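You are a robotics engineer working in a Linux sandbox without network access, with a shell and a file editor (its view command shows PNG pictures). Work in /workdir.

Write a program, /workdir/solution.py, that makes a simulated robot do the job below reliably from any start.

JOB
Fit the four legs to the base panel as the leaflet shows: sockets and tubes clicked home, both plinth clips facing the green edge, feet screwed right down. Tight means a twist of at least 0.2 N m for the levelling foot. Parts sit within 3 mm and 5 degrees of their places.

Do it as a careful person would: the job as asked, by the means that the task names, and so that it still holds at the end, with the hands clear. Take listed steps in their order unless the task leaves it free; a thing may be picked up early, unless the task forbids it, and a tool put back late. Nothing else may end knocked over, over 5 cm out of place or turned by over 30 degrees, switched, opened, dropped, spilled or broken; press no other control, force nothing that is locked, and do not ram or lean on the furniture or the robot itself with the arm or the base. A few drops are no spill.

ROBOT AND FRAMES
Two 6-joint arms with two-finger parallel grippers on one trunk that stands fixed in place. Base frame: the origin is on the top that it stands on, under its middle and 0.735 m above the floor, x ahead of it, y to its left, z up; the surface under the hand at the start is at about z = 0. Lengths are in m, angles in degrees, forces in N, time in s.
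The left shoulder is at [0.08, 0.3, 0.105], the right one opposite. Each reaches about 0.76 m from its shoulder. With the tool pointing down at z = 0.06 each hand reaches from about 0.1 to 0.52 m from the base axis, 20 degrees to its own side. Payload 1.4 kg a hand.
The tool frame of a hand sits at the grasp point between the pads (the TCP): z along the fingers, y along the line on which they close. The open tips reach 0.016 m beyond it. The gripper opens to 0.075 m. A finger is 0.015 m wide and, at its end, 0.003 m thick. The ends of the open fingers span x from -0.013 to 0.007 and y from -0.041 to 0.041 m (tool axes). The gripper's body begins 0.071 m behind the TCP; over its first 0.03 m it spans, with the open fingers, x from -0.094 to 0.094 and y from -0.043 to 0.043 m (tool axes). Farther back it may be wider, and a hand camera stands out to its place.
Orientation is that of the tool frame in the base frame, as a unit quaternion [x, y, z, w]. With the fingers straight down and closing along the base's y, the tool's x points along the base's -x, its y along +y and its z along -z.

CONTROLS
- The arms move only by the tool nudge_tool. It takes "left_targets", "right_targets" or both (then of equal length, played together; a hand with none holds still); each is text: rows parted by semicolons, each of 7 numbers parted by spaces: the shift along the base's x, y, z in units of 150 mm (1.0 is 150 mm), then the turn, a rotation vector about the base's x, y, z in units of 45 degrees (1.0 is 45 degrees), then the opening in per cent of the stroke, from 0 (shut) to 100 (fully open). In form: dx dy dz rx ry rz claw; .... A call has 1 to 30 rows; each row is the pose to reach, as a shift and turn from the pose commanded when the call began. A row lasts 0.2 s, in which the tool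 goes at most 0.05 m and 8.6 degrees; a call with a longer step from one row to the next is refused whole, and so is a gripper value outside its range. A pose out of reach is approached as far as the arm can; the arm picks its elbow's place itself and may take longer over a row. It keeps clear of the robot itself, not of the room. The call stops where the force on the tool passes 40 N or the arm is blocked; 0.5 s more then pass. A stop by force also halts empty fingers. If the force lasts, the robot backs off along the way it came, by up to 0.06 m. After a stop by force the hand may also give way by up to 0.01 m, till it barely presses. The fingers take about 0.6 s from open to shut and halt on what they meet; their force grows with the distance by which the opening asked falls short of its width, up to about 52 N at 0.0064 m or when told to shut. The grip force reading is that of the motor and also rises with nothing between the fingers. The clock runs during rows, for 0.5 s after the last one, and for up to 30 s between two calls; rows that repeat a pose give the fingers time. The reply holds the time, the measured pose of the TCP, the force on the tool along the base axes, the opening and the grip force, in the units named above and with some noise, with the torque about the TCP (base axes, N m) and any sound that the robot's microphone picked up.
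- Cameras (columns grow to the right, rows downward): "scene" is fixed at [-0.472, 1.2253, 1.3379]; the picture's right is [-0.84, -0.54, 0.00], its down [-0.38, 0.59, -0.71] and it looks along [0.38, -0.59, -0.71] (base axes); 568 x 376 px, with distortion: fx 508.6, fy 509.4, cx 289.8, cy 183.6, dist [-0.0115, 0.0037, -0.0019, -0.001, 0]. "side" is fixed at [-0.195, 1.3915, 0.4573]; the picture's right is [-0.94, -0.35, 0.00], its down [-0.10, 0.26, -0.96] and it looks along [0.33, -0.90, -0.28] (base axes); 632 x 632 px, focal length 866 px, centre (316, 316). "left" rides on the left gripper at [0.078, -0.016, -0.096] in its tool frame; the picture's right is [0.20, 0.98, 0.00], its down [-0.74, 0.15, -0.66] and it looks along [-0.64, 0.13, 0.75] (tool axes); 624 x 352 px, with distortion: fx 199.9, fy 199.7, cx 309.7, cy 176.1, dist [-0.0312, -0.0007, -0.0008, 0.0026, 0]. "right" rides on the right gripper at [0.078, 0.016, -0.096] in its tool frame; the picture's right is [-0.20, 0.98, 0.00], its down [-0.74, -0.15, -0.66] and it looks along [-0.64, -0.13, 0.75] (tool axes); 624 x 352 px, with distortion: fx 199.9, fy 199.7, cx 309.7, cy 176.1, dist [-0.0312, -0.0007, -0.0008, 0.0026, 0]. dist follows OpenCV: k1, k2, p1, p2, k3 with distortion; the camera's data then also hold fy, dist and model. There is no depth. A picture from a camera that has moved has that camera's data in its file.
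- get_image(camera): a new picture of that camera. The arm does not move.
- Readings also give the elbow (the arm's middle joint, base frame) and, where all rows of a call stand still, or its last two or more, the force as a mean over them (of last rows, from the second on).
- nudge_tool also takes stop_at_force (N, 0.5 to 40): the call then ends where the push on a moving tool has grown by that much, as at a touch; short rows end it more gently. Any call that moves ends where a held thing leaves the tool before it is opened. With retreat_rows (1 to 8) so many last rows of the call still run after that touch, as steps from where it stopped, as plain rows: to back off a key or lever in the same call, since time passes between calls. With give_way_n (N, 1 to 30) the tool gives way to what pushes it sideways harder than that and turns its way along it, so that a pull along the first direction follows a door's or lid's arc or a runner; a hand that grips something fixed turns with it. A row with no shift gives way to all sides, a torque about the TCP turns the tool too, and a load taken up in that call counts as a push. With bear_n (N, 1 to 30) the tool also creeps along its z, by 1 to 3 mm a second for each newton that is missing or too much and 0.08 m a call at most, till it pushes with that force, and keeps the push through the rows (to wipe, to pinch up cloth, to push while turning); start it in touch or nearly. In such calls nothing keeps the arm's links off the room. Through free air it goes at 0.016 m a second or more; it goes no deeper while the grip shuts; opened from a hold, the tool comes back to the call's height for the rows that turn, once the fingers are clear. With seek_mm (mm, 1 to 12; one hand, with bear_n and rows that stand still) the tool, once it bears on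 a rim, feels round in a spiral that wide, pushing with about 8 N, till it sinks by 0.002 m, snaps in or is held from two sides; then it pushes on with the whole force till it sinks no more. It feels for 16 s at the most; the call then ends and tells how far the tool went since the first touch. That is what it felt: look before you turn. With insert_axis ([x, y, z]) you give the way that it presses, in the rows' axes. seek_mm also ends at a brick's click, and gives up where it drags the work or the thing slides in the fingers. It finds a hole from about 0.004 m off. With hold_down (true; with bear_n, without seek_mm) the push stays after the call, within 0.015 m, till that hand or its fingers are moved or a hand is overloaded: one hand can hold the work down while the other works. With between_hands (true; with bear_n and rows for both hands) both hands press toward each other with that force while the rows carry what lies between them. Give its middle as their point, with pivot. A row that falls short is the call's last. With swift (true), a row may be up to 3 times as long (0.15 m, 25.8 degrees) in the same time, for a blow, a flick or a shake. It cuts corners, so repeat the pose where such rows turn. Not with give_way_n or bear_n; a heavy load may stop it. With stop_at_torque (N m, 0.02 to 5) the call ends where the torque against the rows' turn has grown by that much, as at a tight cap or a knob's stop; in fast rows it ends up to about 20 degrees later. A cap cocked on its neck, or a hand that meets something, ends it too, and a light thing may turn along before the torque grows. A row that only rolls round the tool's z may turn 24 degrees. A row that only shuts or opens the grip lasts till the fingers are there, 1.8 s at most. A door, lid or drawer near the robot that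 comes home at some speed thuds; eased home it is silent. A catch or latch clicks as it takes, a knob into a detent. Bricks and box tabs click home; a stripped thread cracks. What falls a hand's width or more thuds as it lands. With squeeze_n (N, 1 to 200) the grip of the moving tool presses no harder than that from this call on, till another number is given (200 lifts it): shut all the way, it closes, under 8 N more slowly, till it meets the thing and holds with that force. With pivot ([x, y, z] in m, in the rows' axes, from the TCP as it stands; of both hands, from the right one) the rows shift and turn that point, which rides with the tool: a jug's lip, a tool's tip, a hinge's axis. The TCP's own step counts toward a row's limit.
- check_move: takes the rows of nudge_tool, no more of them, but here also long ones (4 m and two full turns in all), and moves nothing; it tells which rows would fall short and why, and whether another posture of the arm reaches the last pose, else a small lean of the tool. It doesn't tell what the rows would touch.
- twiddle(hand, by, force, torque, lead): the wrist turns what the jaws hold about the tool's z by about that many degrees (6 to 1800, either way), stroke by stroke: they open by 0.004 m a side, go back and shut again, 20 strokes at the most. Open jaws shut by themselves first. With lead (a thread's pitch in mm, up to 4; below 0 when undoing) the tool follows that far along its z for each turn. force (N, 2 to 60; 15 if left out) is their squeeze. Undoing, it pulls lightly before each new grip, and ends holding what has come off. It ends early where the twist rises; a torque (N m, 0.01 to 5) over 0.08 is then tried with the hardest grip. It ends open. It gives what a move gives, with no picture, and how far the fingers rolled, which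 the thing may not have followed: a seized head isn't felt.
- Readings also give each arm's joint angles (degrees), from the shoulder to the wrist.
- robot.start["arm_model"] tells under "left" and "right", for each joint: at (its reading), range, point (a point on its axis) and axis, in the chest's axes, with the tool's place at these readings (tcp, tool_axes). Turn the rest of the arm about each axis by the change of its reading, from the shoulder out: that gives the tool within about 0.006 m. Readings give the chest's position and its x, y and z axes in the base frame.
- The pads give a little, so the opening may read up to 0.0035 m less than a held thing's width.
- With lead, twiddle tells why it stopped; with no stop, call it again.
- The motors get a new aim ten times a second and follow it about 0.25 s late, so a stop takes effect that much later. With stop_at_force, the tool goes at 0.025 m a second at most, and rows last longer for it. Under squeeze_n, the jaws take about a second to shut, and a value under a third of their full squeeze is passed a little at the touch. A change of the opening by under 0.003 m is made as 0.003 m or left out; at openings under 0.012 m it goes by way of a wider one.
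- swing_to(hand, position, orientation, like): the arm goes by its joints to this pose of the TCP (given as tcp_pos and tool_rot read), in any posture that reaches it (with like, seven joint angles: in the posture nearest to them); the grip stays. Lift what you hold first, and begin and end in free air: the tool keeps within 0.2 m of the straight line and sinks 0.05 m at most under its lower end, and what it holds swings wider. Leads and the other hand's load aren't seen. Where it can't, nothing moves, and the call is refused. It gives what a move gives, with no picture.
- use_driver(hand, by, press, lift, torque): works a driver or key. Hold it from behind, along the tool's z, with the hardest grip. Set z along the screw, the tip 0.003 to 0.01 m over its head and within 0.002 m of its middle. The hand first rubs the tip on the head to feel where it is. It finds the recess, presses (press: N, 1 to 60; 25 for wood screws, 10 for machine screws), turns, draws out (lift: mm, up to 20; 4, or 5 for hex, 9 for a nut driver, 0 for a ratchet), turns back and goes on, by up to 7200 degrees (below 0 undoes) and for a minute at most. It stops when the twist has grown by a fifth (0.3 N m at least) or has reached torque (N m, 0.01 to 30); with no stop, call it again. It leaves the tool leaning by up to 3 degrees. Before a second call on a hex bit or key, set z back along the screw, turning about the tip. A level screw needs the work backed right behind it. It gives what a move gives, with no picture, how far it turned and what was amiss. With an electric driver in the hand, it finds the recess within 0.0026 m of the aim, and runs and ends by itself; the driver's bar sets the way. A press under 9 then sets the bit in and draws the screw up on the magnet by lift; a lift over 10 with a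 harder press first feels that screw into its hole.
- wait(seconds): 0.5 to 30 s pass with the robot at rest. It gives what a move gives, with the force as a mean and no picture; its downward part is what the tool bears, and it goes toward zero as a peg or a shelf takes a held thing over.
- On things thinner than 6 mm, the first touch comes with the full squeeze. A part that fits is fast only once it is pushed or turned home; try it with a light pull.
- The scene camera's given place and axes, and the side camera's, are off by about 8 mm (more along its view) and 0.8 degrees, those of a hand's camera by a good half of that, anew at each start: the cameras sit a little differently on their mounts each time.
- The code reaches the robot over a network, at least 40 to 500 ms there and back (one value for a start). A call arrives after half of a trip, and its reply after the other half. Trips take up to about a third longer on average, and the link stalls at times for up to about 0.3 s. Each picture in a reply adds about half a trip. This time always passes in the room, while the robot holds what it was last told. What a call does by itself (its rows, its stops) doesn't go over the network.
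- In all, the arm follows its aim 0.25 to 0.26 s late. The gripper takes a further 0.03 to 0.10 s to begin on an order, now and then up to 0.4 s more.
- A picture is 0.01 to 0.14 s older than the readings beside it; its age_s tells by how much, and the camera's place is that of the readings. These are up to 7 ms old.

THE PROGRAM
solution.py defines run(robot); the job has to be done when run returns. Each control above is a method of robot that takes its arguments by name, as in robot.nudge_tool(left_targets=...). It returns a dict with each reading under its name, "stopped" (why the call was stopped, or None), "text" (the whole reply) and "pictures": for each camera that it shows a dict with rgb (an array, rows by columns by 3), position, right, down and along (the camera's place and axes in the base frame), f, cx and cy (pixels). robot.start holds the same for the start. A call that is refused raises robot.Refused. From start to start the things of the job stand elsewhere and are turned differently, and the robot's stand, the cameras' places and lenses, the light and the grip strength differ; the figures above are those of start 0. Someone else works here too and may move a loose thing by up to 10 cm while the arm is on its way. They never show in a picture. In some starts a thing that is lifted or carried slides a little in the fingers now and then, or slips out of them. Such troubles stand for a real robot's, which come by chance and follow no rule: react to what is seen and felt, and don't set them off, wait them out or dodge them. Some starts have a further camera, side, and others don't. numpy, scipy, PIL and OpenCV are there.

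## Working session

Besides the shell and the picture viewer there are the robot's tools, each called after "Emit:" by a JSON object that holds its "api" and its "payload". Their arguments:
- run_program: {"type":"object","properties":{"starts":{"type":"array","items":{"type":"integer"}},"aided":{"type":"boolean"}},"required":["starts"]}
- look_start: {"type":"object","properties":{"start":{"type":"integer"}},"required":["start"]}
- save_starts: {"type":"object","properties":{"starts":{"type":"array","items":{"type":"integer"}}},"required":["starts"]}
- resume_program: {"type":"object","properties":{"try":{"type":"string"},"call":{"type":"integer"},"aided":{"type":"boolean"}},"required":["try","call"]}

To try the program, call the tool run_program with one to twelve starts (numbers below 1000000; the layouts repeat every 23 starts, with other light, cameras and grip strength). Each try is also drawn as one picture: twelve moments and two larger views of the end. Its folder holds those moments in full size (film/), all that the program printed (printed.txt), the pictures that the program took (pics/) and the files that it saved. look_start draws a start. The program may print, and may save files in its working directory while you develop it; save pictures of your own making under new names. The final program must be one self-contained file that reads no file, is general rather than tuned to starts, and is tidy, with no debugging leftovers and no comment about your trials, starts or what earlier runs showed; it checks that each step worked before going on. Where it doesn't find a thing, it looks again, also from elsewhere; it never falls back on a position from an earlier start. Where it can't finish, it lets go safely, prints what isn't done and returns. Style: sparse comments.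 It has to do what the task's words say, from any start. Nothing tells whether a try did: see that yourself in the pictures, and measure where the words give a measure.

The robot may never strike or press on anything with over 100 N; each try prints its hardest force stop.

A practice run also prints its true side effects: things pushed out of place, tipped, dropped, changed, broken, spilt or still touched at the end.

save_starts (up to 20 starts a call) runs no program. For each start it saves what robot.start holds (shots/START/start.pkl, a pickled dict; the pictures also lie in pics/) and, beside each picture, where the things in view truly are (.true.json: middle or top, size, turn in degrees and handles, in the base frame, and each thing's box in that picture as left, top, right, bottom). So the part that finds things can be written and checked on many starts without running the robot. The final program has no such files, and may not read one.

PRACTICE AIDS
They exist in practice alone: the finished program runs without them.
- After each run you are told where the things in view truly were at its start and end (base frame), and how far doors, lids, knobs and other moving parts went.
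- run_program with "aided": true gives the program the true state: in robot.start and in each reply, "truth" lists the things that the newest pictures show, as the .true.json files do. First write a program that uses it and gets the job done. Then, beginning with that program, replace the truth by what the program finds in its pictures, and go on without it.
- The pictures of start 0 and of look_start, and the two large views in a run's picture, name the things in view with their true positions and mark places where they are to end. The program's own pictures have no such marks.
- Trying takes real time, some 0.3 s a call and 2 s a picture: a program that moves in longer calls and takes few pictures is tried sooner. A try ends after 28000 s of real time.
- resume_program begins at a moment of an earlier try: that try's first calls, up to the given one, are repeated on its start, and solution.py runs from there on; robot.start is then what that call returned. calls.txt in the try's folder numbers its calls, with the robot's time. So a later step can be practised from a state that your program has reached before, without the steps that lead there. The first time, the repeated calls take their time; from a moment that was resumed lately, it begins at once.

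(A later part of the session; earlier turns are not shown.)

```bash
cd /workdir/dev; cat shapes.py; ls -t ../runs/033_start133/pics | grep png | sort -n | tail -12
```

```text
class Panel(Shape):
    """Origin in the middle of the top face; the green edge is at -x."""
    holes = np.array([[x, y, 0] for x in (-0.09, 0.09) for y in (-0.085, 0.085)])
    bias = 0.0

    def __init__(self):
        green, back, side = -0.126, 0.14, 0.132
        super().__init__(boxes=[([-back, -side, -0.018], [back, side, 0])])
        c = ring(20)
        parts = [stroke([green, -side, 0], [green, side, 0], 70, EX), stroke([back, -side, 0], [back, side, 0], 60, -EX)]
        parts += [stroke([green, s * side, 0], [back, s * side, 0], 60, -s * EY) for s in (-1, 1)]
        parts += [(h + 0.0077 * c, np.cross(EZ, c), c) for h in self.holes]
        self.lines = [np.vstack(v).astype(float) for v in zip(*parts)]

    def edges(self, eye, step):
        return self.lines


class Clip(Shape):
    """Origin in the middle of the ring; the plate faces +x. It is grey, and its top face is the brightest."""
    bias, contrast, bore, dark = 0.0, 0.05, 0.0178, False

    def __init__(self, rim=0.0213, neck=0.007, inner=0.031, outer=0.035, wing=0.0235, top=0.009):
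        super().__init__([(rim, -top, top)], [([rim - 0.002, -neck, -top], [inner, neck, top]), ([inner, -wing, -top], [outer, wing, top])])
        c = ring(30)
        k = c[(c[:, 0] < 0) | (np.abs(c[:, 1]) * rim > neck + 0.002)]
        parts = [(self.bore * c, np.cross(EZ, c), c), (rim * k, np.cross(EZ, k), -k), stroke([outer, -wing, 0], [outer, wing, 0], 14, -EX)]
        for s in (-1, 1):
            parts += [stroke([inner, s * (neck + 0.001), 0], [inner, s * wing, 0], 5, EX), stroke([rim, s * neck, 0], [inner, s * neck, 0], 4, -s * EY)]
        self.lines = [np.vstack(v).astype(float) for v in zip(*parts)]

    def edges(self, eye, step):
        (rim, _, top), (low, high) = self.cylinders[0], self.boxes[1]
        P, T, N = self.lines
        facing = (((eye - P) * N).sum(1) < 0)[:, None]
        parts = [(P + top * EZ, T, N * facing), ((P - top * EZ)[facing[:, 0]], T[facing[:, 0]], 0 * N[facing[:, 0]])]
        corners = [np.array([x, y, 0]) for x in (low[0], high[0]) for y in (low[1], high[1])]
        corners += [rim * rz(np.arctan2(eye[1], eye[0]) + s * np.arccos(min(rim / np.hypot(*eye[:2]), 1)))[:, 0] for s in (-1, 1)]
        parts += [stroke(c - 0.8 * top * EZ, c + 0.8 * top * EZ, 5, 0 * EZ) for c in corners if np.hypot(*eye[:2]) > 0.4 * eye[2]]
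        P, T, N = (np.vstack(v) for v in zip(*parts))
        free = self.depth(eye, P - eye, -0.0001) > 1
        return P[free], T[free], N[free]


SHAPES = {'panel': Panel(), 'clip': Clip(),
          'socket': Shape([(0.007, -0.022, -0.010), (0.029, -0.010, -0.0055), (0.0215, -0.0055, 0.022)]),
          'tube': Shape([(0.017, -0.0535, 0.02), (0.0151, 0.02, 0.0535)]),
          'foot': Shape([(0.0205, -0.021, 0.009), (0.0287, 0.009, 0.021)])}
1344_left.png
1351_left.png
1359_left.png
1366_left.png
1373_left.png
1380_left.png
1387_left.png
1392_left.png
1399_left.png
1407_left.png
1416_left.png
1419_left.png
```

```bash
cd /workdir/dev; cat plan.py; cat cell.py
```

```text
# Choosing grasps

class Grasp:
    """The tool's pose in a part's frame, and the part's width between the pads."""

    def __init__(self, width, height, tilt, turn=0, back=0.0, ahead=0.0, aside=0.0, gape=0.02, cost=0.0):
        self.T = shift(ahead * EX) @ pose(rz(turn * DEG)) @ pose(tool_rot(0, tilt * DEG), [-back, aside, height])
        self.width, self.opening, self.cost, self.tilt = width, min(width + gape, STROKE), cost, tilt
        self.by_wall = aside != 0


GRASPS = {'socket': [Grasp(0.043, 0.015, t, cost=(t < 0 or t > 45) * 2.0) for t in (-60, -45, -30, -15, 0, 10, 20, 30, 45, 60)] +
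                    [Grasp(0.043, 0.012, t, cost=3) for t in (-90, 90)] + [Grasp(0.058, -0.008, t) for t in (-150, -135, -110, 110, 135, 150)],
          'tube': [Grasp(0.031, 0.038, t) for t in (0, 15, 30, 45)] +
                  [Grasp(w, h, t, back=np.sign(t) * 0.005, gape=0.016, cost=c + extra) for w, h, extra in ((0.034, 0.002, 0), (0.031, 0.036, 2))
                   for t, c in ((60, 0), (70, 1), (90, 2), (-45, 0), (-55, 1), (-70, 2), (-90, 2), (-125, 2), (115, 2))],
          'clip': [Grasp(0.042, 0.012, t, turn, gape=0.016, cost=c + (t / 30) ** 4) for turn, c in ((0, 0), (-11, 2), (11, 2)) for t in (0, 15, 30, 45)] +
                  [Grasp(0.042, 0.012, t, turn, gape=0.016, cost=c + (t / 30) ** 4)
                   for turn, c in ((180, 0), (158, 2), (202, 2)) for t in (-20, 0, 15, 30, 45)] +
                  [Grasp(0.056, 0.012, t, turn, ahead=0.007, cost=(t / 30) ** 4) for turn in (90, -90) for t in (-20, 0, 15, 30, 45)] +
                  [Grasp(0.0075, 0.013, t, side * turn, back=0.0065, aside=side * 0.0172, gape=0.017, cost=3)
                   for side in (-1, 1) for turn in range(-10, 191, 25) for t in (10, 30)],
          'foot': [Grasp(0.0574, 0.017, t, cost=(t < 0) * 2.0) for t in (-30, -15, 0, 10, 20, 30, 40, 50)] +
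                  [Grasp(0.0574, 0.02, t, back=np.sign(t) * 0.005, cost=4) for t in (-80, -50, 57, 80)] +
                  [Grasp(0.041, -0.016, t) for t in (-135, -126, 126, 135)]}
RESTS = {'socket': lying(27.5, 0.022, 4), 'tube': lying(0, 0.0535) + lying(90, 0.017, 8), 'clip': lying(0, 0.009, 12), 'foot': lying(0, 0.021)}
SIDE_RESTS = {'socket': lying(105.3, 0.0265, 8), 'foot': lying(88, 0.0287, 8)}
TURNS = pose(rz(np.arange(0, 360, 10) * DEG))
NEVER, REGRASP, EASY_REACH = 1000.0, 12.0, 0.33


def raised(T, by):
    return shift(by * EZ) @ T


def backed(T, by):
    """The tool pose drawn back, half upward and half along the fingers."""
    return shift(by * unit(EZ - T[..., :3, 2])) @ T


def stances(room, arm, kind, poses, hold, opening, skip, low=0.0, high=0.03, push=0.0):
    """The cost of having the tool at hold in the frame of a part, for each of its poses and each turn about its axis."""
    tool = np.array(poses)[:, None] @ TURNS[:1 if kind == 'clip' else None] @ hold
    cost = np.full(tool.shape[:2], NEVER)
    ok = (np.abs(tool[..., 2, 1]) < 0.55) & (tool[..., 2, 2] < -0.25)
    Q = arm.readings_for(np.array([raised(tool[ok], low), raised(tool[ok], high), backed(raised(tool[ok], low), 0.055)]))
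    spare = margin(Q).min(0)
    Q, spare, ok[ok] = Q[:, spare > 0], spare[spare > 0], spare > 0
    if ok.any():
        gap = room.clearance(arm, Q.reshape(-1, 6), opening, skip=skip, resting=True).reshape(3, -1).min(0)
        T, at, axes = chain(arm.hand, Q[0])
        levers = np.cross(axes, T[:, None, :3, 3] - at)[:, 3:, 2]
        cramped = (np.maximum(0.016 - gap, 0) / 0.005) ** 2 + (np.maximum(14 * DEG - spare, 0) / (6 * DEG)) ** 2 + 20 * ((gap < 0.002) | (spare < 3 * DEG))
        awkward = ((levers / 0.06) ** 2).sum(1) * (0.05 + push) + 0.2 * Q[0, :, 5] ** 2 + (T[:, 2, 1] / 0.25) ** 2
        for force in (18, 24, 30) if push else ():
            awkward += 4 * push * ~arm.can_press(Q[0], (tool[ok] @ inv(hold))[:, :3, 3], force)
        cost[ok] = np.where(gap < -0.002, NEVER, cramped + awkward)
    return cost


def pick_costs(room, arm, part, grasp, poses=None, push=0.0):
    return grasp.cost + stances(room, arm, part.kind, [part.pose] if poses is None else poses, grasp.T, grasp.opening, [part, *part.below], push=push)


def seat_costs(room, arm, part, grasp, seat, hold=None):
    return NEVER * grasp.by_wall + stances(room, arm, part.kind, [seat.pose], grasp.T if hold is None else hold, grasp.opening, [part, *seat.below],
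                                           seat.release, seat.entry + 0.025, seat.push)[0]


def sweep(costs, most=17):
    """The longest run of usable turns: the angle at its anticlockwise end, and its length."""
    ok = np.tile(costs < 20, 2)
    runs = [min(np.argmin(np.r_[ok[k + len(costs):k:-1], False]), most + 1) for k in range(len(costs))]
    k = int(np.argmax([n - 0.01 * np.roll(costs, -k - 1)[::-1][:n].sum() for k, n in enumerate(runs)]))
    return k * 10 * DEG, (runs[k] - 1) * 10 * DEG


def resting_places(room, part):
    """Poses in which the part could be put down for a fresh grip: mid-panel, and on bare table before each arm."""
    cells = GRID[::8, ::8]
    others = np.vstack([beads(p.kind, p.pose)[0][:, :2] for p in room.parts if p is not part] + [np.ones(2)])
    free = np.minimum(np.linalg.norm(cells[..., None, :] - others, axis=3).min(2) - 0.03, room.litter[::8, ::8] + 0.02)
    spots = [room.panel.T[:3, 3]] if np.linalg.norm(others - room.panel.T[:2, 3], axis=1).min() > 0.1 else []
    for arm in room.arms:
        reach = np.linalg.norm(cells - arm_base(arm.hand)[:2], axis=2)
        score = np.where(room.table(0.07)[::8, ::8], np.minimum(free, 0.1) - 0.2 * np.abs(reach - EASY_REACH), 0)
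        for _ in range(2):
            at = np.unravel_index(score.argmax(), score.shape)
            if free[at] > (0.065 if part.kind == 'tube' else 0.045) and score[at] > 0:
                spots.append(np.r_[cells[at], 0])
            score[np.linalg.norm(cells - cells[at], axis=2) < 0.12] = 0
    rests = RESTS[part.kind] + SIDE_RESTS.get(part.kind, []) * int(part.pose[2, 2] < 0.5)
    return np.array([shift(p) @ rest for p in spots for rest in rests]).reshape(-1, 4, 4)


def detours(room, part, ways, direct):
    """Resting places with the cost still to come from each, and that cost for each way of holding the part."""
    poses = resting_places(room, part)
    there = np.array([pick_costs(room, arm, part, grasp, poses).min(1) for arm, grasp in ways])
    to_go, rest = direct, None
    for _ in range(3):
        rest = (there + to_go[:, None]).min(0, initial=NEVER) + REGRASP
        to_go = np.minimum(direct, (there + rest).min(1, initial=NEVER))
    return poses, rest, to_go


def pushes(room, part, rng, way=0.045, count=100000):
    """Ways to push a part with the shut fingers to where it is easier to grip: (cost, arm, tool at the start, tool at the end)."""
    headings, points = ring(12), apply(part.pose, part_balls(part.kind)[:, :3])
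    moved, bottom, top = shift(way * headings) @ part.pose, points[:, 2].min(), points[:, 2].max()
    after = np.min([pick_costs(room, arm, part, grasp, moved).min(1) for arm in room.arms for grasp in GRASPS[part.kind]], 0)
    off_range = [np.min([np.abs(np.linalg.norm(T[..., :2, 3] - arm_base(hand)[:2], axis=-1) - EASY_REACH) for hand in SIGN], 0) for T in (part.pose, moved)]
    gain = (off_range[0] - off_range[1]) / way
    after = np.where((after >= NEVER) & (gain > 0.4), 200 - 40 * gain, after)
    for i, T in enumerate(moved):
        centres, radius = beads(part.kind, T)
        after[i] += REGRASP * any(clearance(part.kind, T, p.kind, p.pose) < 0.005 for p in room.parts if p is not part)
        after[i] += REGRASP * (bottom < PANEL_TOP / 2) * np.maximum(1 - room.litter[cell_of(centres[:, :2])].min() / radius, 0) * 2
    k = rng.integers(len(headings), size=count)
    azimuth, tilt, roll, level, lead = rng.uniform([-np.pi, 0, -np.pi, bottom + 0.005, 0.014],
                                                   [np.pi, 60 * DEG, np.pi, bottom + 0.6 * (top - bottom), 0.045], (count, 5)).T
    R, behind = tool_rot(azimuth, tilt) @ rz(roll), ((part.pose[:3, 3] - points) @ headings.T).max(0)[k] + lead
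    start = pose(R, part.pose[:3, 3] * [1, 1, 0] + level[:, None] * EZ - behind[:, None] * headings[k] - 0.016 * R[..., 2])
    end = shift((way + np.minimum(lead, 0.025))[:, None] * headings[k]) @ start
    options = []
    for arm in room.arms:
        Q = arm.readings_for(np.array([start, backed(start, 0.055), end, backed(end, 0.055)]))
        keep = np.flatnonzero((margin(Q).min(0) > 5 * DEG) & (after[k] < after.min() + 2 * REGRASP) & (after[k] < NEVER))[:2500]
        gap = np.ones(len(keep))
        for rows, skip in zip(Q, ([], [], [part], [part])):
            if len(keep):
                gap = np.minimum(gap, room.clearance(arm, rows[keep], 0.0, skip=skip, resting=True))
                keep, gap = keep[gap > 0.002], gap[gap > 0.002]
        options += [(after[k[i]] + (max(0.016 - g, 0) / 0.004) ** 2, arm, start[i], end[i]) for i, g in zip(keep, gap)]
    return options


# Looking round

FIRST_VIEWS = np.array([[25, -10, 100, 75, 40, -90], [0, 0, 85, 75, 40, -90], [-30, -5, 95, 75, 40, -90], [-35, -20, 100, 70, 0, 0]]) * DEG
COUNT = {'socket': 4, 'tube': 4, 'clip': 2, 'foot': 4}
PLAIN, FAINT = 0.67, 0.56


def sight(shot, C, cells):
    """How well a camera at each of the poses C sees each spot of the table."""
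    Q = apply(inv(C), np.c_[cells, np.full(len(cells), 0.02)])
    d2 = (Q ** 2).sum(-1)
    return shot.sees(Q.reshape(-1, 3), 15).reshape(d2.shape) * (C[..., 2, 3, None] ** 2 / d2) ** 3 / d2


class Cell(Room):
    def __init__(self, robot):
        self.belief, self.rng, self.last_seen = Belief(), np.random.default_rng(0), {}
        super().__init__([Arm(robot, hand, self.belief) for hand in SIGN])

    def travel(self, arm, goal, opening=None):
        if not np.isfinite(goal).all():
            raise Halted('the %s arm cannot reach there' % arm.hand)
        arm.resync()
        if opening is not None and abs(opening - arm.opening) > 0.002:
            arm.grip(opening)
        path = self.route(arm, goal, self.rng) or self.route(arm, goal, self.rng, room=0.006)
        note('travel', arm.hand, goal / DEG, path and len(path))
        if path is None:
            raise Halted('the %s arm found no clear way' % arm.hand)
        arm.follow(path, 0.9)

    def park(self, arm):
        if not parked(arm):
            self.travel(arm, mirrored(arm, PARKED))

    def match(self, shot, things, least=0.0):
        """Learn from where the picture shows these things; gives their fits."""
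        arm, fits = shot.arm, {}
        now = arm.q, arm.lean
        if shot.joints[0] is not arm.q:
            arm.moved(*shot.joints)
        for thing in things:
            if np.linalg.norm(thing.pose[:3, 3] - arm.camera[:3, 3]) < 0.6:
                fit = fits[thing] = Fit(shot, arm, thing, [o for o in self.parts if o is not thing], self.rng)
                fit.sound &= fit.quality > least
                if fit.sound:
                    self.belief.learn(fit.A, fit.H, fit.g)
        note('fits', shot, fits)
        if now[0] is not arm.q:
            arm.moved(*now)
        return fits

    def rematch(self, shot, thing, sigma, least):
        """Look for a thing that may have been jolted by sigma; nothing changes unless it fits better than least."""
        before = self.belief.P.copy()
        thing.loosen(sigma)
        fit = self.match(shot, [thing], least)[thing]
        if not fit.sound:
            self.belief.P = before
        return fit

    def views(self, shots):
        out = []
        for shot in shots:
            now = shot.arm.q, shot.arm.lean
            shot.arm.moved(*shot.joints)
            out.append((shot, shot.arm.camera))
            shot.arm.moved(*now)
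        return out

    def calibrate(self, arm, shots):
        """Find the panel in the pictures and tie the arm's geometry to it."""
        guesses = [(*panel_guess(shot, C), shot, C) for shot, C in self.views(shots)]
        now = arm.q, arm.lean
        for score, T, shot, C in sorted(guesses, key=lambda g: -g[0]):
            if score > 1.2:
                if self.panel is None:
                    self.panel = Thing('panel', T)
                    self.belief.join(self.panel, spread(0.05, 0.0002, 0.02, 8))
                arm.moved(*shot.joints)
                H, back = np.diag(spread(0.012, 0.015, 6, 4) ** -2.0), inv(self.panel.T)
                self.belief.learn(adjoint(back) @ (self.panel.jacobian() - arm.jacobian(camera=True)), H, H @ twist(back @ arm.camera @ inv(C) @ T))
                arm.moved(*now)
                if any(fit.sound for fit in self.match(shot, [self.panel]).values()):
                    return sum(fit.sound for other in shots if other is not shot for fit in self.match(other, [self.panel]).values()) > 0
        return False

    def scan(self, arm, cells, shots, most, need):
        """Take more pictures until these spots of the table are well seen."""
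        Q = mirrored(arm, self.rng.uniform([-70, -25, 45, 45, -45, -110], [115, 55, 125, 84, 45, 110], (9000, 6)) * DEG)
        T = arm.frames(Q)[0]
        C = T @ arm.mount
        keep = np.flatnonzero((C[:, 2, 2] < -0.8) & (C[:, 2, 3] < 0.36) & (T[:, 2, 3] > 0.15))[:900]
        gains = sight(arm.shot, C[keep], cells)
        seen = sum(sight(shot, camera, cells) for shot, camera in self.views(shots)) + np.zeros(len(cells))
        for _ in range(most):
            gain = (np.sqrt(np.minimum(seen + gains, need)) - np.sqrt(np.minimum(seen, need))).mean(1) / np.sqrt(need)
            if gain.max() < 0.03:
                break
            for i in np.argsort(0.02 * np.abs(Q[keep] - arm.q).max(1) - gain / gain.max() * 0.2)[:60]:
                if self.clearance(arm, Q[keep[i]][None], arm.opening)[0] > 0.03 and self.route(arm, Q[keep[i]], self.rng):
                    self.travel(arm, Q[keep[i]])
                    shots.append(arm.look())
                    self.match(shots[-1], [self.panel])
                    seen += gains[i]
                    break

    def add(self, kind, T):
        part = Thing(kind, T)
        self.belief.join(part, part.unrest())
        self.parts.append(part)
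        return part

    def drop(self, part):
        """Forget a part that is not where it was thought to be."""
        self.last_seen[part.kind] = part.pose[:2, 3]
        self.parts.remove(part)
        self.belief.members.remove(part)

    def missing(self, kind):
        return COUNT[kind] - sum(p.kind == kind for p in self.parts)

    def over_panel(self):
        return np.abs(self.on_panel(GRID)).max(0) < 0.14

    def take_stock(self, views, area, fallen=(), least=FAINT):
        """Check the loose parts in this area against the views, and add those that are new."""
        for part in [p for p in self.parts if p.parent is None and area[cell_of(p.T[:2, 3])]]:
            score = judge(best_views(views, part.T[:3, 3]), part.kind, part.T, [p for p in self.parts if p is not part], spread(0.002, 0, 0, 3), self.rng)[0]
            if 0 != score < 0.45:
                note('gone', part.kind, part.T[:3, 3], score)
                self.drop(part)
        for part in self.parts:
            area = area & (np.linalg.norm(GRID[:, :, None] - beads(part.kind, part.pose)[0][:, :2], axis=3).min(2) > 0.028)
        spots = rate_spots(views, area, PANEL_TOP * self.over_panel(), self.parts, fallen, least, self.rng)
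        found = allot(spots, [kind for kind in COUNT for _ in range(self.missing(kind))], self.parts, least)
        note('spots', spots, found)
        return [self.add(kind, T) for _, kind, T in found]

    def search(self, kind):
        """Look for a missing part: near where one was last seen, then all over the table, then also beside it and for fainter signs."""
        table, (u, v) = self.table() | self.over_panel(), self.on_panel(GRID)
        beside = (u < 0.37) & (v > 0.2) & (v < 0.8) & (GRID[..., 0] > 0.02)
        stages = [(table, 7, PLAIN), (table | beside, 10, FAINT)]
        if kind in self.last_seen:
            distance = np.linalg.norm(GRID - self.last_seen[kind], axis=2)
            stages[:0] = [((table | beside) & (distance < radius), pictures, PLAIN) for radius, pictures in ((0.14, 3), (0.3, 4))]
        nearest = np.linalg.norm(GRID - arm_base('left')[:2], axis=2) < np.linalg.norm(GRID - arm_base('right')[:2], axis=2) + 0.05
        for area, pictures, least in stages:
            shots = []
            for arm, share in zip(self.arms, (area & nearest, area & ~nearest)):
                if share.sum() > 0.2 * area.sum():
                    self.park(arm.other)
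                    self.scan(arm, GRID[::8, ::8][share[::8, ::8]], shots, pictures, 14.0)
            new = self.take_stock(self.views(shots), area, [kind], least) if shots else []
            for shot in shots:
                self.match(shot, new)
            if not self.missing(kind):
                return

    def survey(self):
        shots = []
        for arm in self.arms:
            T = fk(arm.hand, arm.q)
            arm.swing(ik(arm.hand, raised(T, max(0.14 - T[2, 3], 0))))
        for arm in self.arms:
            own = []
            for q in [*FIRST_VIEWS, *(FIRST_VIEWS[::-1] + np.array([-12, 0, 0, 0, 0, 10]) * DEG)]:
                self.travel(arm, mirrored(arm, q), 0.0)
                own.append(arm.look())
                if len(own) % len(FIRST_VIEWS) == 0 and self.calibrate(arm, own):
                    break
            else:
                raise Halted('the panel was not found')
            shots += own
            v = -SIGN[arm.hand] * self.on_panel(GRID)[1]
            self.scan(arm, GRID[::8, ::8][(self.table() & (v > 0) & (v < 0.52))[::8, ::8]], shots, 6, 9.0)
            self.park(arm)
        views = self.views(shots)
        self.litter = litter(views, self.over_panel())
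        self.take_stock(views, self.table())
        for arm in self.arms:
            self.belief.reset(arm.slot, 0.5 * arm.doubt)
        self.belief.reset(self.panel.slot, spread(0.002, 0.0002, 0.02, 0.5))
        for shot in shots:
            self.match(shot, [self.panel] + self.parts)
        self.floor = 0.0

    def observe(self, arm, first=(), without=None):
        """Take a picture and bring all that it shows up to date."""
        shot = arm.look()
        rest = sorted((p for p in self.parts if p not in first and p is not without), key=lambda p: np.linalg.norm(p.pose[:3, 3] - arm.camera[:3, 3]))
        fits = self.match(shot, [self.panel, *rest[:8], *first])
        fit = fits.get(self.panel)
        if fit and fit.count > 60 and fit.quality < 0.4 and self.rematch(shot, self.panel, spread(0.004, 0.002, 1, 2), 0.7).sound:
            fits = self.match(shot, first)
        return fits

    def viewpoints(self, arm, part, taken):
        """Joints from which the camera has the part in plain sight from the front, with their costs."""
        azimuth, tilt, gap, u, v = self.rng.uniform([-120, -25, 0.14, 0.15, 0.12], [120, 50, 0.28, 0.85, 0.6], (4000, 5)).T
        R, rays = tool_rot(azimuth * DEG, tilt * DEG), unit(arm.shot.rays(np.c_[u * arm.shot.w, v * arm.shot.h]))
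        toward = -np.einsum('nij,nj->ni', R @ arm.mount[:3, :3], rays)
        Q = arm.readings_for(pose(R, part.pose[:3, 3] + gap[:, None] * toward - R @ arm.mount[:3, 3]))
        bearing = unit(toward[:, :2])
        cost = 0.1 * np.abs(Q - arm.q).max(1) + 4 * gap + 0.5 * bearing[:, 0] + 0.6 * np.abs(toward[:, 2] - 0.6)
        cost += sum(2 * np.maximum(bearing @ b - 0.6, 0) for b in taken)
        whole = arm.shot.sees(((gap[:, None] * rays)[:, None] + 0.04 * ring(8)).reshape(-1, 3)).reshape(-1, 8).all(1)
        keep = np.flatnonzero((margin(Q) > 6 * DEG) & (toward[:, 2] > 0.3) & (toward[:, 2] < 0.85) & whole)
        keep = keep[np.argsort(cost[keep])[:150]]
        keep = keep[self.clearance(arm, Q[keep], STROKE, resting=True) > 0.02] if len(keep) else keep
        return [(cost[i], arm, Q[i], bearing[i]) for i in keep]

    def inspect(self, part, count):
        """Bring a hand's camera to up to count viewpoints of a part on the panel, one after another; yields that arm."""
        taken = []
        for _ in range(count):
            for _, arm, q, bearing in sorted((v for arm in self.arms for v in self.viewpoints(arm, part, taken)), key=lambda v: v[0]):
                back = inv(arm.frames(q)[0] @ arm.mount)
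                if len(outline(arm.shot, part.shape, back @ part.pose, [(o.shape, back @ o.pose) for o in self.parts if o is not part]).Q) > 25:
                    self.park(arm.other)
                    self.travel(arm, q)
                    taken.append(bearing)
                    yield arm
                    break
```

```bash
cd /workdir/runs; ls 007_start3 029_start114; head -c 5000 007_start3/printed.txt; echo; grep -n "push\|left \|checkpoint\|TROUBLE\|said" 029_start114/notes.txt | head -120
```

```text
007_start3:
calls.txt
film.png
log.pkl
printed.txt
solution.py

029_start114:
calls.txt
film.png
notes.txt
printed.txt
replies.pkl
solution.py
state0060.pkl
state0121.pkl
state0170.pkl
state0206.pkl
state0268.pkl
state0323.pkl
state0362.pkl
state0444.pkl
state0492.pkl
state0536.pkl
state0585.pkl
v001.jpg
v002.jpg
v003.jpg
v004.jpg
v005.jpg
v006.jpg
v007.jpg
v008.jpg
v009.jpg
v010.jpg
v011.jpg
v012.jpg
v013.jpg
v014.jpg
v015.jpg
v016.jpg
v017.jpg
v018.jpg
v019.jpg
v020.jpg
v021.jpg
v022.jpg
v023.jpg
v024.jpg
v025.jpg
v026.jpg
v027.jpg
v028.jpg
v029.jpg
v030.jpg
v031.jpg
v032.jpg
v033.jpg
v034.jpg
v035.jpg
v036.jpg
v037.jpg
v038.jpg
v039.jpg
v040.jpg
v041.jpg
v042.jpg
v043.jpg
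v044.jpg
v045.jpg
v046.jpg
v047.jpg
v048.jpg
v049.jpg
v050.jpg
v051.jpg
v052.jpg
v053.jpg
v054.jpg
v055.jpg
v056.jpg
v057.jpg
v058.jpg
v059.jpg
v060.jpg
v061.jpg
v062.jpg
v063.jpg
v064.jpg
v065.jpg
v066.jpg
v067.jpg
v068.jpg
v069.jpg
v070.jpg
v071.jpg
v072.jpg
v073.jpg
v074.jpg
v075.jpg
v076.jpg
v077.jpg
v078.jpg
v079.jpg
v080.jpg
v081.jpg
v082.jpg
v083.jpg
v084.jpg
v085.jpg
v086.jpg
v087.jpg
v088.jpg
v089.jpg
v090.jpg
v091.jpg
v092.jpg
v093.jpg
v094.jpg
v095.jpg
v096.jpg
v097.jpg
v098.jpg
v099.jpg
v100.jpg
v101.jpg
v102.jpg
v103.jpg
v104.jpg
v105.jpg
v106.jpg
v107.jpg
v108.jpg
v109.jpg
v110.jpg
v111.jpg
v112.jpg
v113.jpg
v114.jpg
v115.jpg
v116.jpg
v117.jpg
v118.jpg
v119.jpg
v120.jpg
v121.jpg
v122.jpg
v123.jpg
v124.jpg
v125.jpg
v126.jpg
v127.jpg
v128.jpg
v129.jpg
v130.jpg
v131.jpg
v132.jpg
v133.jpg
v134.jpg
v135.jpg
v136.jpg
v137.jpg
v138.jpg
v139.jpg
v140.jpg
v141.jpg
v142.jpg
v143.jpg
v144.jpg
v145.jpg
v146.jpg
v147.jpg
v148.jpg
v149.jpg
v150.jpg
v151.jpg
v152.jpg
v153.jpg
v154.jpg
v155.jpg
v156.jpg
v157.jpg
v158.jpg
v159.jpg
!! stopped in row 5 (left hand): the force on the tool changed by as much as was asked; the commanded pose now lies on the row's line, as far along as the tool got []
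!! stopped in row 4 (left hand): the arm was blocked (hand on something outside); the commanded pose is now the measured one []
!! stopped in row 6 (right hand): the force on the tool changed by as much as was asked; the commanded pose now lies on the row's line, as far along as the tool got []

1:4 #3 travel left [25.0 -10.0 100.0 75.0 40.0 -90.0] 1
2:11 #7 travel left [0.0 0.0 85.0 75.0 40.0 -90.0] 1
3:14 #10 travel left [-30.0 -5.0 95.0 75.0 40.0 -90.0] 1
4:19 #14 travel left [-35.0 -20.0 100.0 70.0 0.0 0.0] 1
9:26 #18 travel left [-10.0 -11.4 104.5 69.4 -34.6 103.5] 1
11:34 #22 travel left [10.9 -15.4 120.2 71.1 -41.8 105.3] 1
13:37 #25 travel left [35.5 37.7 48.1 80.6 37.2 -80.8] 1
15:48 #30 travel left [45.0 20.7 71.0 71.4 32.4 -93.6] 1
17:52 #34 travel left [95.0 -15.0 100.0 80.0 0.0 0.0] 1
59:99 #60 checkpoint 
112:175 #114 push 3 [-0.7 0.5 3.0 0.2 -0.2] [1.1 1.0 5.4] 0.0421
113:177 #115 push 12 [0.2 1.0 0.3 -0.2 -0.2] [0.6 1.6 13.3] 0.0421
114:178 #116 said ['heard: snap']
115:178 #116 push 17 [0.9 1.5 -4.4 -0.3 -0.3] [1.6 2.0 16.5] 0.0421
117:185 #121 left True [-0.199 -0.1 -0.05 0.027 0.237] 149.5
119:185 #121 checkpoint 
121:185 #121 reach left socket [0.279 0.254 0.028] tilt 10
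123:195 #123 travel left [-12.5 -9.7 118.9 63.2 -0.8 4.7] 1
133:211 #135 travel left [-20.7 38.6 62.5 71.5 -2.4 -5.7] 1
159:242 #162 push 3 [0.2 -0.6 4.1 -0.2 0.0] [0.9 -0.3 7.0] 0.0413
160:244 #163 push 12 [0.9 -0.7 2.5 -0.3 -0.0] [0.3 -0.2 13.8] 0.0413
161:246 #164 said ['heard: snap']
162:246 #164 push 17 [0.9 -1.0 -1.6 -0.5 0.1] [-0.2 -0.2 15.4] 0.0413
164:253 #170 left True [0.023 -0.017 -0.095 -0.001 -0.039] 170.6
166:253 #170 checkpoint 
168:253 #170 reach left socket [0.117 0.014 0.021] tilt 10
169:253 #170 travel left [-76.6 4.9 105.2 63.2 -6.0 -31.5] 1
179:271 #183 travel left [-55.2 28.2 78.0 65.7 -1.6 -1.7] 1
193:289 #198 push 3 [0.5 0.1 4.5 -0.2 -0.1] [1.3 -1.8 7.6] 0.0417
194:291 #199 push 12 [0.6 -0.5 3.5 -0.2 -0.1] [0.2 -0.6 14.6] 0.0417
195:292 #200 push 17 [0.6 -0.8 2.4 -0.1 -0.1] [0.5 -0.3 18.4] 0.0417
196:294 #201 said ['heard: snap']
197:294 #201 push 22 [1.1 -0.9 -2.2 -0.1 -0.1] [-0.5 -0.4 20.8] 0.0417
199:300 #206 left True [-0.036 0.066 -0.086 -0.181 -0.083] 130.8
201:300 #206 checkpoint 
204:300 #206 travel left [95.0 -15.0 100.0 80.0 0.0 0.0] 1
208:332 #214 TROUBLE the right arm fell short
210:350 #222 travel left [44.8 -1.4 101.0 81.9 36.6 -32.6] 1
212:355 #226 travel left [-8.7 -17.5 120.9 76.7 36.2 -42.1] 1
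214:359 #229 travel left [23.5 -24.9 112.6 82.2 -13.2 104.1] 1
221:367 #233 reach left socket [0.16 0.355 0.022] tilt 0
222:367 #233 travel left [48.0 -7.8 125.3 84.4 18.4 50.3] 2
232:389 #246 travel left [-34.0 11.3 102.7 68.9 -0.9 -1.2] 2
246:408 #261 push 3 [-0.2 0.0 4.3 0.2 0.4] [1.2 -0.8 7.7] 0.041
247:409 #262 push 12 [-0.1 0.2 2.6 0.3 0.3] [1.4 -0.6 14.7] 0.041
248:411 #263 said ['heard: snap']
249:411 #263 push 17 [-0.092 0.019 -0.501 0.411 0.256] [0.1 0.3 15.4] 0.041
251:417 #268 left True [-0.177 -0.012 0.001 0.163 0.336] 149.1
253:417 #268 checkpoint 
256:417 #268 travel left [95.0 -15.0 100.0 80.0 0.0 0.0] 1
297:480 #313 push 3 [-0.578 0.859 0.435 0.28 -0.568] [0.6 1.9 4.5] 0.0328
298:482 #314 push 12 [0.6 1.0 -2.3 -0.1 -0.5] [0.7 1.0 11.8] 0.0328
299:484 #315 push 17 [1.6 1.2 -3.7 -0.5 -0.5] [0.4 0.5 15.2] 0.0328
300:486 #316 push 22 [3.5 2.3 -6.2 -0.8 -0.8] [0.3 0.2 21.0] 0.0324
301:487 #317 said ['heard: snap']
302:487 #317 push 23.62 [4.1 2.4 -7.8 -1.0 -0.9] [-0.2 -0.1 22.0] 0.0324
304:496 #323 left True [0.223 0.244 0.522 -0.132 0.12] 159.7
306:496 #323 checkpoint 
308:496 #323 reach left tube [0.271 0.397 0.017] tilt 70
310:507 #326 travel left [0.4 6.8 114.9 72.3 -17.9 58.4] 1
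320:525 #339 travel left [-2.6 9.2 115.6 8.6 59.9 41.5] 3
333:546 #353 push 3 [0.3 -1.2 3.1 0.3 0.1] [1.4 -1.2 1.6] 0.0331
334:548 #354 push 12 [1.0 -1.7 -0.8 -0.3 0.6] [-0.5 0.0 11.3] 0.0331
335:550 #355 push 17 [2.7 -2.1 -2.5 -0.8 0.6] [-1.2 0.0 17.6] 0.0331
336:552 #356 said ['heard: snap']
337:552 #356 push 22 [5.7 -2.0 -7.9 -1.8 0.6] [-0.4 -0.7 20.7] 0.0331
339:561 #362 left True [-0.42 0.002 -0.461 0.262 0.101] 110.2
341:561 #362 checkpoint 
344:561 #362 travel left [95.0 -15.0 100.0 80.0 0.0 0.0] 1
366:614 #392 TROUBLE the tube has moved
407:670 #434 push 3 [1.0 -0.5 5.6 -0.1 0.5] [-0.4 0.8 3.2] 0.0328
408:672 #435 push 12 [0.8 0.9 -1.6 0.1 -0.5] [-0.1 1.7 10.1] 0.0328
409:674 #436 push 17 [0.7 1.5 -2.8 0.1 -0.7] [-0.4 1.4 15.4] 0.0328
410:676 #437 push 22 [0.7 1.9 -4.0 0.1 -0.9] [-0.2 1.5 20.2] 0.0328
411:677 #438 said ['heard: snap']
412:677 #438 push 27 [2.0 3.2 -6.5 -0.6 -1.4] [0.9 -0.0 24.8] 0.0328
414:686 #444 left True [0.236 -0.084 -0.062 -0.517 0.288] 119.8
416:686 #444 checkpoint 
418:686 #444 reach left tube [0.401 0.372 0.017] tilt -45
420:692 #445 travel left [19.6 -11.7 135.5 17.1 17.8 24.3] 1
430:711 #460 travel left [-1.2 0.1 122.2 68.4 42.9 -74.4] 3
453:742 #483 push 3 [-0.3 -0.7 1.6 0.4 0.1] [0.0 -1.4 2.0] 0.0331
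454:744 #484 push 12 [0.1 -1.6 -0.7 0.0 0.5] [-0.1 -0.1 12.0] 0.0331
455:746 #485 push 17 [0.3 -2.2 -1.5 -0.1 0.7] [-0.6 0.0 17.9] 0.0331
456:747 #486 push 22 [0.5 -2.7 -2.1 -0.2 0.8] [0.4 -0.3 21.5] 0.0331
457:749 #487 said ['heard: snap']
458:749 #487 push 27 [1.3 -2.9 -4.3 -0.4 1.0] [0.5 1.0 25.2] 0.0331
460:757 #492 left True [0.008 0.049 0.023 0.024 -0.33] -99.93
462:757 #492 checkpoint 
465:757 #492 travel left [95.0 -15.0 100.0 80.0 0.0 0.0] 1
500:817 #536 left True [-1.2 0.1 -1.1 1.0 0.5] -1.21
502:817 #536 checkpoint 
504:817 #536 reach left clip [0.54 0.397 0.009] tilt 15
506:824 #538 travel left [11.4 48.7 46.3 72.7 2.0 14.3] 1
517:843 #552 travel left [-34.0 -1.3 93.7 78.5 -8.0 -29.8] 2
548:883 #585 left True [-0.4 -0.5 -1.6 0.6 -0.2] 0.1824
550:883 #585 checkpoint 
553:883 #585 travel left [95.0 -15.0 100.0 80.0 0.0 0.0] 2
584:942 #626 left True [-0.5 0.1 9.7 0.0 0.2] -168.4
586:942 #626 screw left 50 190 130 False
587:942 #626 reach left foot [0.278 -0.023 0.132] tilt 50
589:949 #628 travel left [-73.4 18.6 71.4 83.4 -50.2 -76.0] 1
644:1140 #712 screw left 20 160 70 True
645:1140 #712 reach left foot [0.278 -0.022 0.123] tilt 20
646:1140 #712 travel left [-57.7 21.2 62.4 81.9 -12.6 -32.3] 1
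673:1211 #753 travel left [-72.3 34.7 66.3 66.9 -0.4 4.0] 2
```

```bash
cd /workdir/dev; cat kin.py | head -150; cat rep.py; cat off.py; cat hook_survey.py
```

```text
"""Fits the four legs to the base panel: sockets, tubes, the two plinth clips, then the feet.

The hand cameras find the panel and the parts, and every picture also refines the arms' true geometry."""
import re

import cv2
import numpy as np
from scipy.optimize import linear_sum_assignment
from scipy.spatial.transform import Rotation as Rot

DEG = np.pi / 180
EX, EY, EZ = np.eye(3)


# Geometry

def spin(axis, a):
    R = np.zeros(np.shape(a) + (3, 3))
    i, j = (axis + 1) % 3, (axis + 2) % 3
    R[..., axis, axis] = 1
    R[..., i, i] = R[..., j, j] = np.cos(a)
    R[..., j, i], R[..., i, j] = np.sin(a), -np.sin(a)
    return R


def rx(a):
    return spin(0, a)


def ry(a):
    return spin(1, a)


def rz(a):
    return spin(2, a)


def pose(R, p=(0, 0, 0)):
    T = np.zeros(np.broadcast_shapes(np.shape(R)[:-2], np.shape(p)[:-1]) + (4, 4))
    T[..., :3, :3], T[..., :3, 3], T[..., 3, 3] = R, p, 1
    return T


def shift(p):
    return pose(np.eye(3), p)


def inv(T):
    return np.linalg.inv(T)


def apply(T, P):
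    if T.ndim == 2:
        return P @ T[:3, :3].T + T[:3, 3]
    return P @ np.swapaxes(T[..., :3, :3], -1, -2) + T[..., None, :3, 3]


def unit(v):
    return v / np.maximum(np.linalg.norm(v, axis=-1, keepdims=True), 1e-12)


def nudge(d):
    """The pose for a small shift d[:3] and turn d[3:]."""
    return pose(cv2.Rodrigues(np.array(d[3:], float))[0], d[:3])


def twist(T):
    return np.r_[T[:3, 3], Rot.from_matrix(T[:3, :3]).as_rotvec()]


def adjoint(T):
    x, y, z = T[:3, 3]
    A = np.zeros((6, 6))
    A[:3, :3] = A[3:, 3:] = T[:3, :3]
    A[:3, 3:] = np.array([[0, -z, y], [z, 0, -x], [-y, x, 0]]) @ T[:3, :3]
    return A


def ring(n):
    a = (np.arange(n) + 0.5) * 2 * np.pi / n
    return np.stack([np.cos(a), np.sin(a), np.zeros(n)], 1)


# Arm kinematics: yaw, shoulder, elbow, wrist pitch, wrist side, roll

UPPER, FORE, FORE_SET, WRIST = 0.264, 0.25224, 13.76 * DEG, 0.074
TCP_IN_WRIST = np.array([0.044, 0.0, 0.1663])
SIGN = {'left': -1.0, 'right': 1.0}
LOW = np.array([-145, -88, 24, -88, -88, -118]) * DEG
HIGH = np.array([145, 118, 175, 88, 88, 118]) * DEG


def arm_base(hand):
    return np.array([0.06, -0.3 * SIGN[hand], 0.105])


def chain(hand, q):
    """Tool pose, and a point and the axis of each joint."""
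    q0, q1, q2, q3, q4, q5 = np.moveaxis(q, -1, 0)
    R1 = rz(q0)
    s = arm_base(hand) + 0.02 * R1[..., 0]
    e = s + UPPER * (R1 @ ry(q1))[..., 2]
    w = e + FORE * (R1 @ ry(q1 + q2 - FORE_SET))[..., 2]
    R4 = R1 @ ry(q1 + q2 + q3)
    c = w + WRIST * R4[..., 2]
    R = R4 @ rx(q4) @ rz(q5)
    y = R1[..., 1]
    return (pose(R, c + R @ TCP_IN_WRIST), np.stack([0 * s + arm_base(hand), s, e, w, c, c], -2),
            np.stack([R1[..., 2], y, y, y, R4[..., 0], R[..., 2]], -2))


def fk(hand, q):
    return chain(hand, q)[0]


def ik(hand, T):
    """Joint angles for tool poses; NaN where out of reach."""
    R = T[..., :3, :3]
    c = T[..., :3, 3] - R @ TCP_IN_WRIST - arm_base(hand)
    q0 = np.arctan2(c[..., 1], c[..., 0])
    M = rz(-q0) @ R
    pitch = np.arctan2(M[..., 0, 2], M[..., 2, 2]) % (2 * np.pi)
    r = np.hypot(c[..., 0], c[..., 1]) - 0.02 - WRIST * np.sin(pitch)
    z = c[..., 2] - WRIST * np.cos(pitch)
    k = (r * r + z * z - UPPER ** 2 - FORE ** 2) / (2 * UPPER * FORE)
    bend = np.arccos(np.where(np.abs(k) <= 1, k, np.nan))
    q1 = np.arctan2(r, z) - np.arctan2(FORE * np.sin(bend), UPPER + FORE * np.cos(bend))
    q2 = bend + FORE_SET
    return np.stack([q0, q1, q2, pitch - q1 - q2, -np.arcsin(np.clip(M[..., 1, 2], -1, 1)), np.arctan2(M[..., 1, 0], M[..., 1, 1])], -1)


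def margin(q):
    return np.nan_to_num(np.minimum(q - LOW, HIGH - q).min(-1), nan=-1.0)


def point_jacobian(hand, q, p):
    """How the point p of the hand shifts, and how the hand turns, with each joint."""
    _, at, axes = chain(hand, q)
    return np.r_[np.cross(axes, p - at).T, axes.T]


def read_joints(hand, a):
    s = SIGN[hand]
    return np.array([s * a[0], a[1], a[3], a[4], s * (a[5] - 90), s * a[6]]) * DEG


def tool_rot(azimuth, tilt):
    """Fingers down, leaning by tilt so that they point toward azimuth; the camera is behind them."""
    return rz(azimuth) @ ry(np.pi - tilt)

import sys,pickle
def replies(run):
    a,b=run.split('_');f=open('/workdir/runs/%03d_start%s/replies.pkl'%(int(a),b),'rb');Rs={}
    while True:
        try: n,name,kw,r=pickle.load(f);Rs[n]=(name,kw,r)
        except EOFError: return Rs
if __name__=='__main__':
    Rs=replies(sys.argv[1])
    for n in sys.argv[2:]:
        name,kw,r=Rs[int(n)];print(n,name,str(kw)[:int(1500)]);print('\n'.join(l for l in r['text'].split('\n') if not l.startswith(('truth','chest')))[:1500])
import sys,json,glob,time,pickle
for f in 'kin vis shapes world find arm room cell plan job'.split(): exec(compile(open('/workdir/dev/%s.py'%f).read(),'/workdir/dev/%s.py'%f,'exec'))
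np.set_printoptions(linewidth=220,suppress=True,precision=2)
def note(*a): pass
KIND={'leg socket':'socket','leg tube':'tube','levelling foot':'foot','plinth clip':'clip'}
PANEL={**{s:(.365,.065) for s in (3,7,9,13,17,18,22)},14:(.365,-.035),2:(.315,.115)}
def things(s):
    T=[]
    for f in sorted(glob.glob(f'/workdir/shots/{s}/pics/*.true.json')):
        for t in json.load(open(f))['things']:
            if t['name'] in KIND and not any(u['name']==t['name'] and u['centre']==t['centre'] for u in T): T.append(t)
    return T
class R: start=pickle.load(open('/workdir/shots/0/start.pkl','rb'))
def scene(s,seed=0):
    job=Job(R);rng=np.random.default_rng(seed);job.floor=0
    job.panel=Thing('panel',shift([*PANEL.get(s,(.365,.165)),.018]));job.belief.join(job.panel,spread(.001,.001,.1,.1))
    for t in things(s):
        k=KIND[t['name']];c=np.array(t['centre']);yaw=t['yaw']*DEG
        if k=='socket': yaw=rng.uniform(0,6.3) if seed or s not in (0,8,10) else {0:-167,8:160,10:177}[s]*DEG
        Rm=rz(yaw)@ry(t['tilt']*DEG)
        if k=='clip': Rm=rz(yaw-np.pi/2);c=c-0.007*Rm[:,0]
        job.add(k,pose(Rm,c))
    for a in job.arms: a.q=mirrored(a,PARKED)
    return job
def state(run,n):
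    src=open('/workdir/dev/debug.py').read()
    exec(src.split('def note')[0]+'def freeze'+src.split('def freeze')[1].split('class Tap')[0]+'\nJOB=Job\nnp.set_printoptions(precision=3)',globals())
    a,b=run.split('_')
    return thaw(open('/workdir/runs/%03d_start%s/state%04d.pkl'%(int(a),b,n),'rb').read(),R)
def _work(self):
    self.persist(self.survey, lambda: self.floor == 0, 6)
    note('checkpoint', self)
    print(' '.join('%s(%.2f,%.2f)' % (p.kind[0], *p.pose[:2, 3]) for p in self.parts))
Job.work = _work
```

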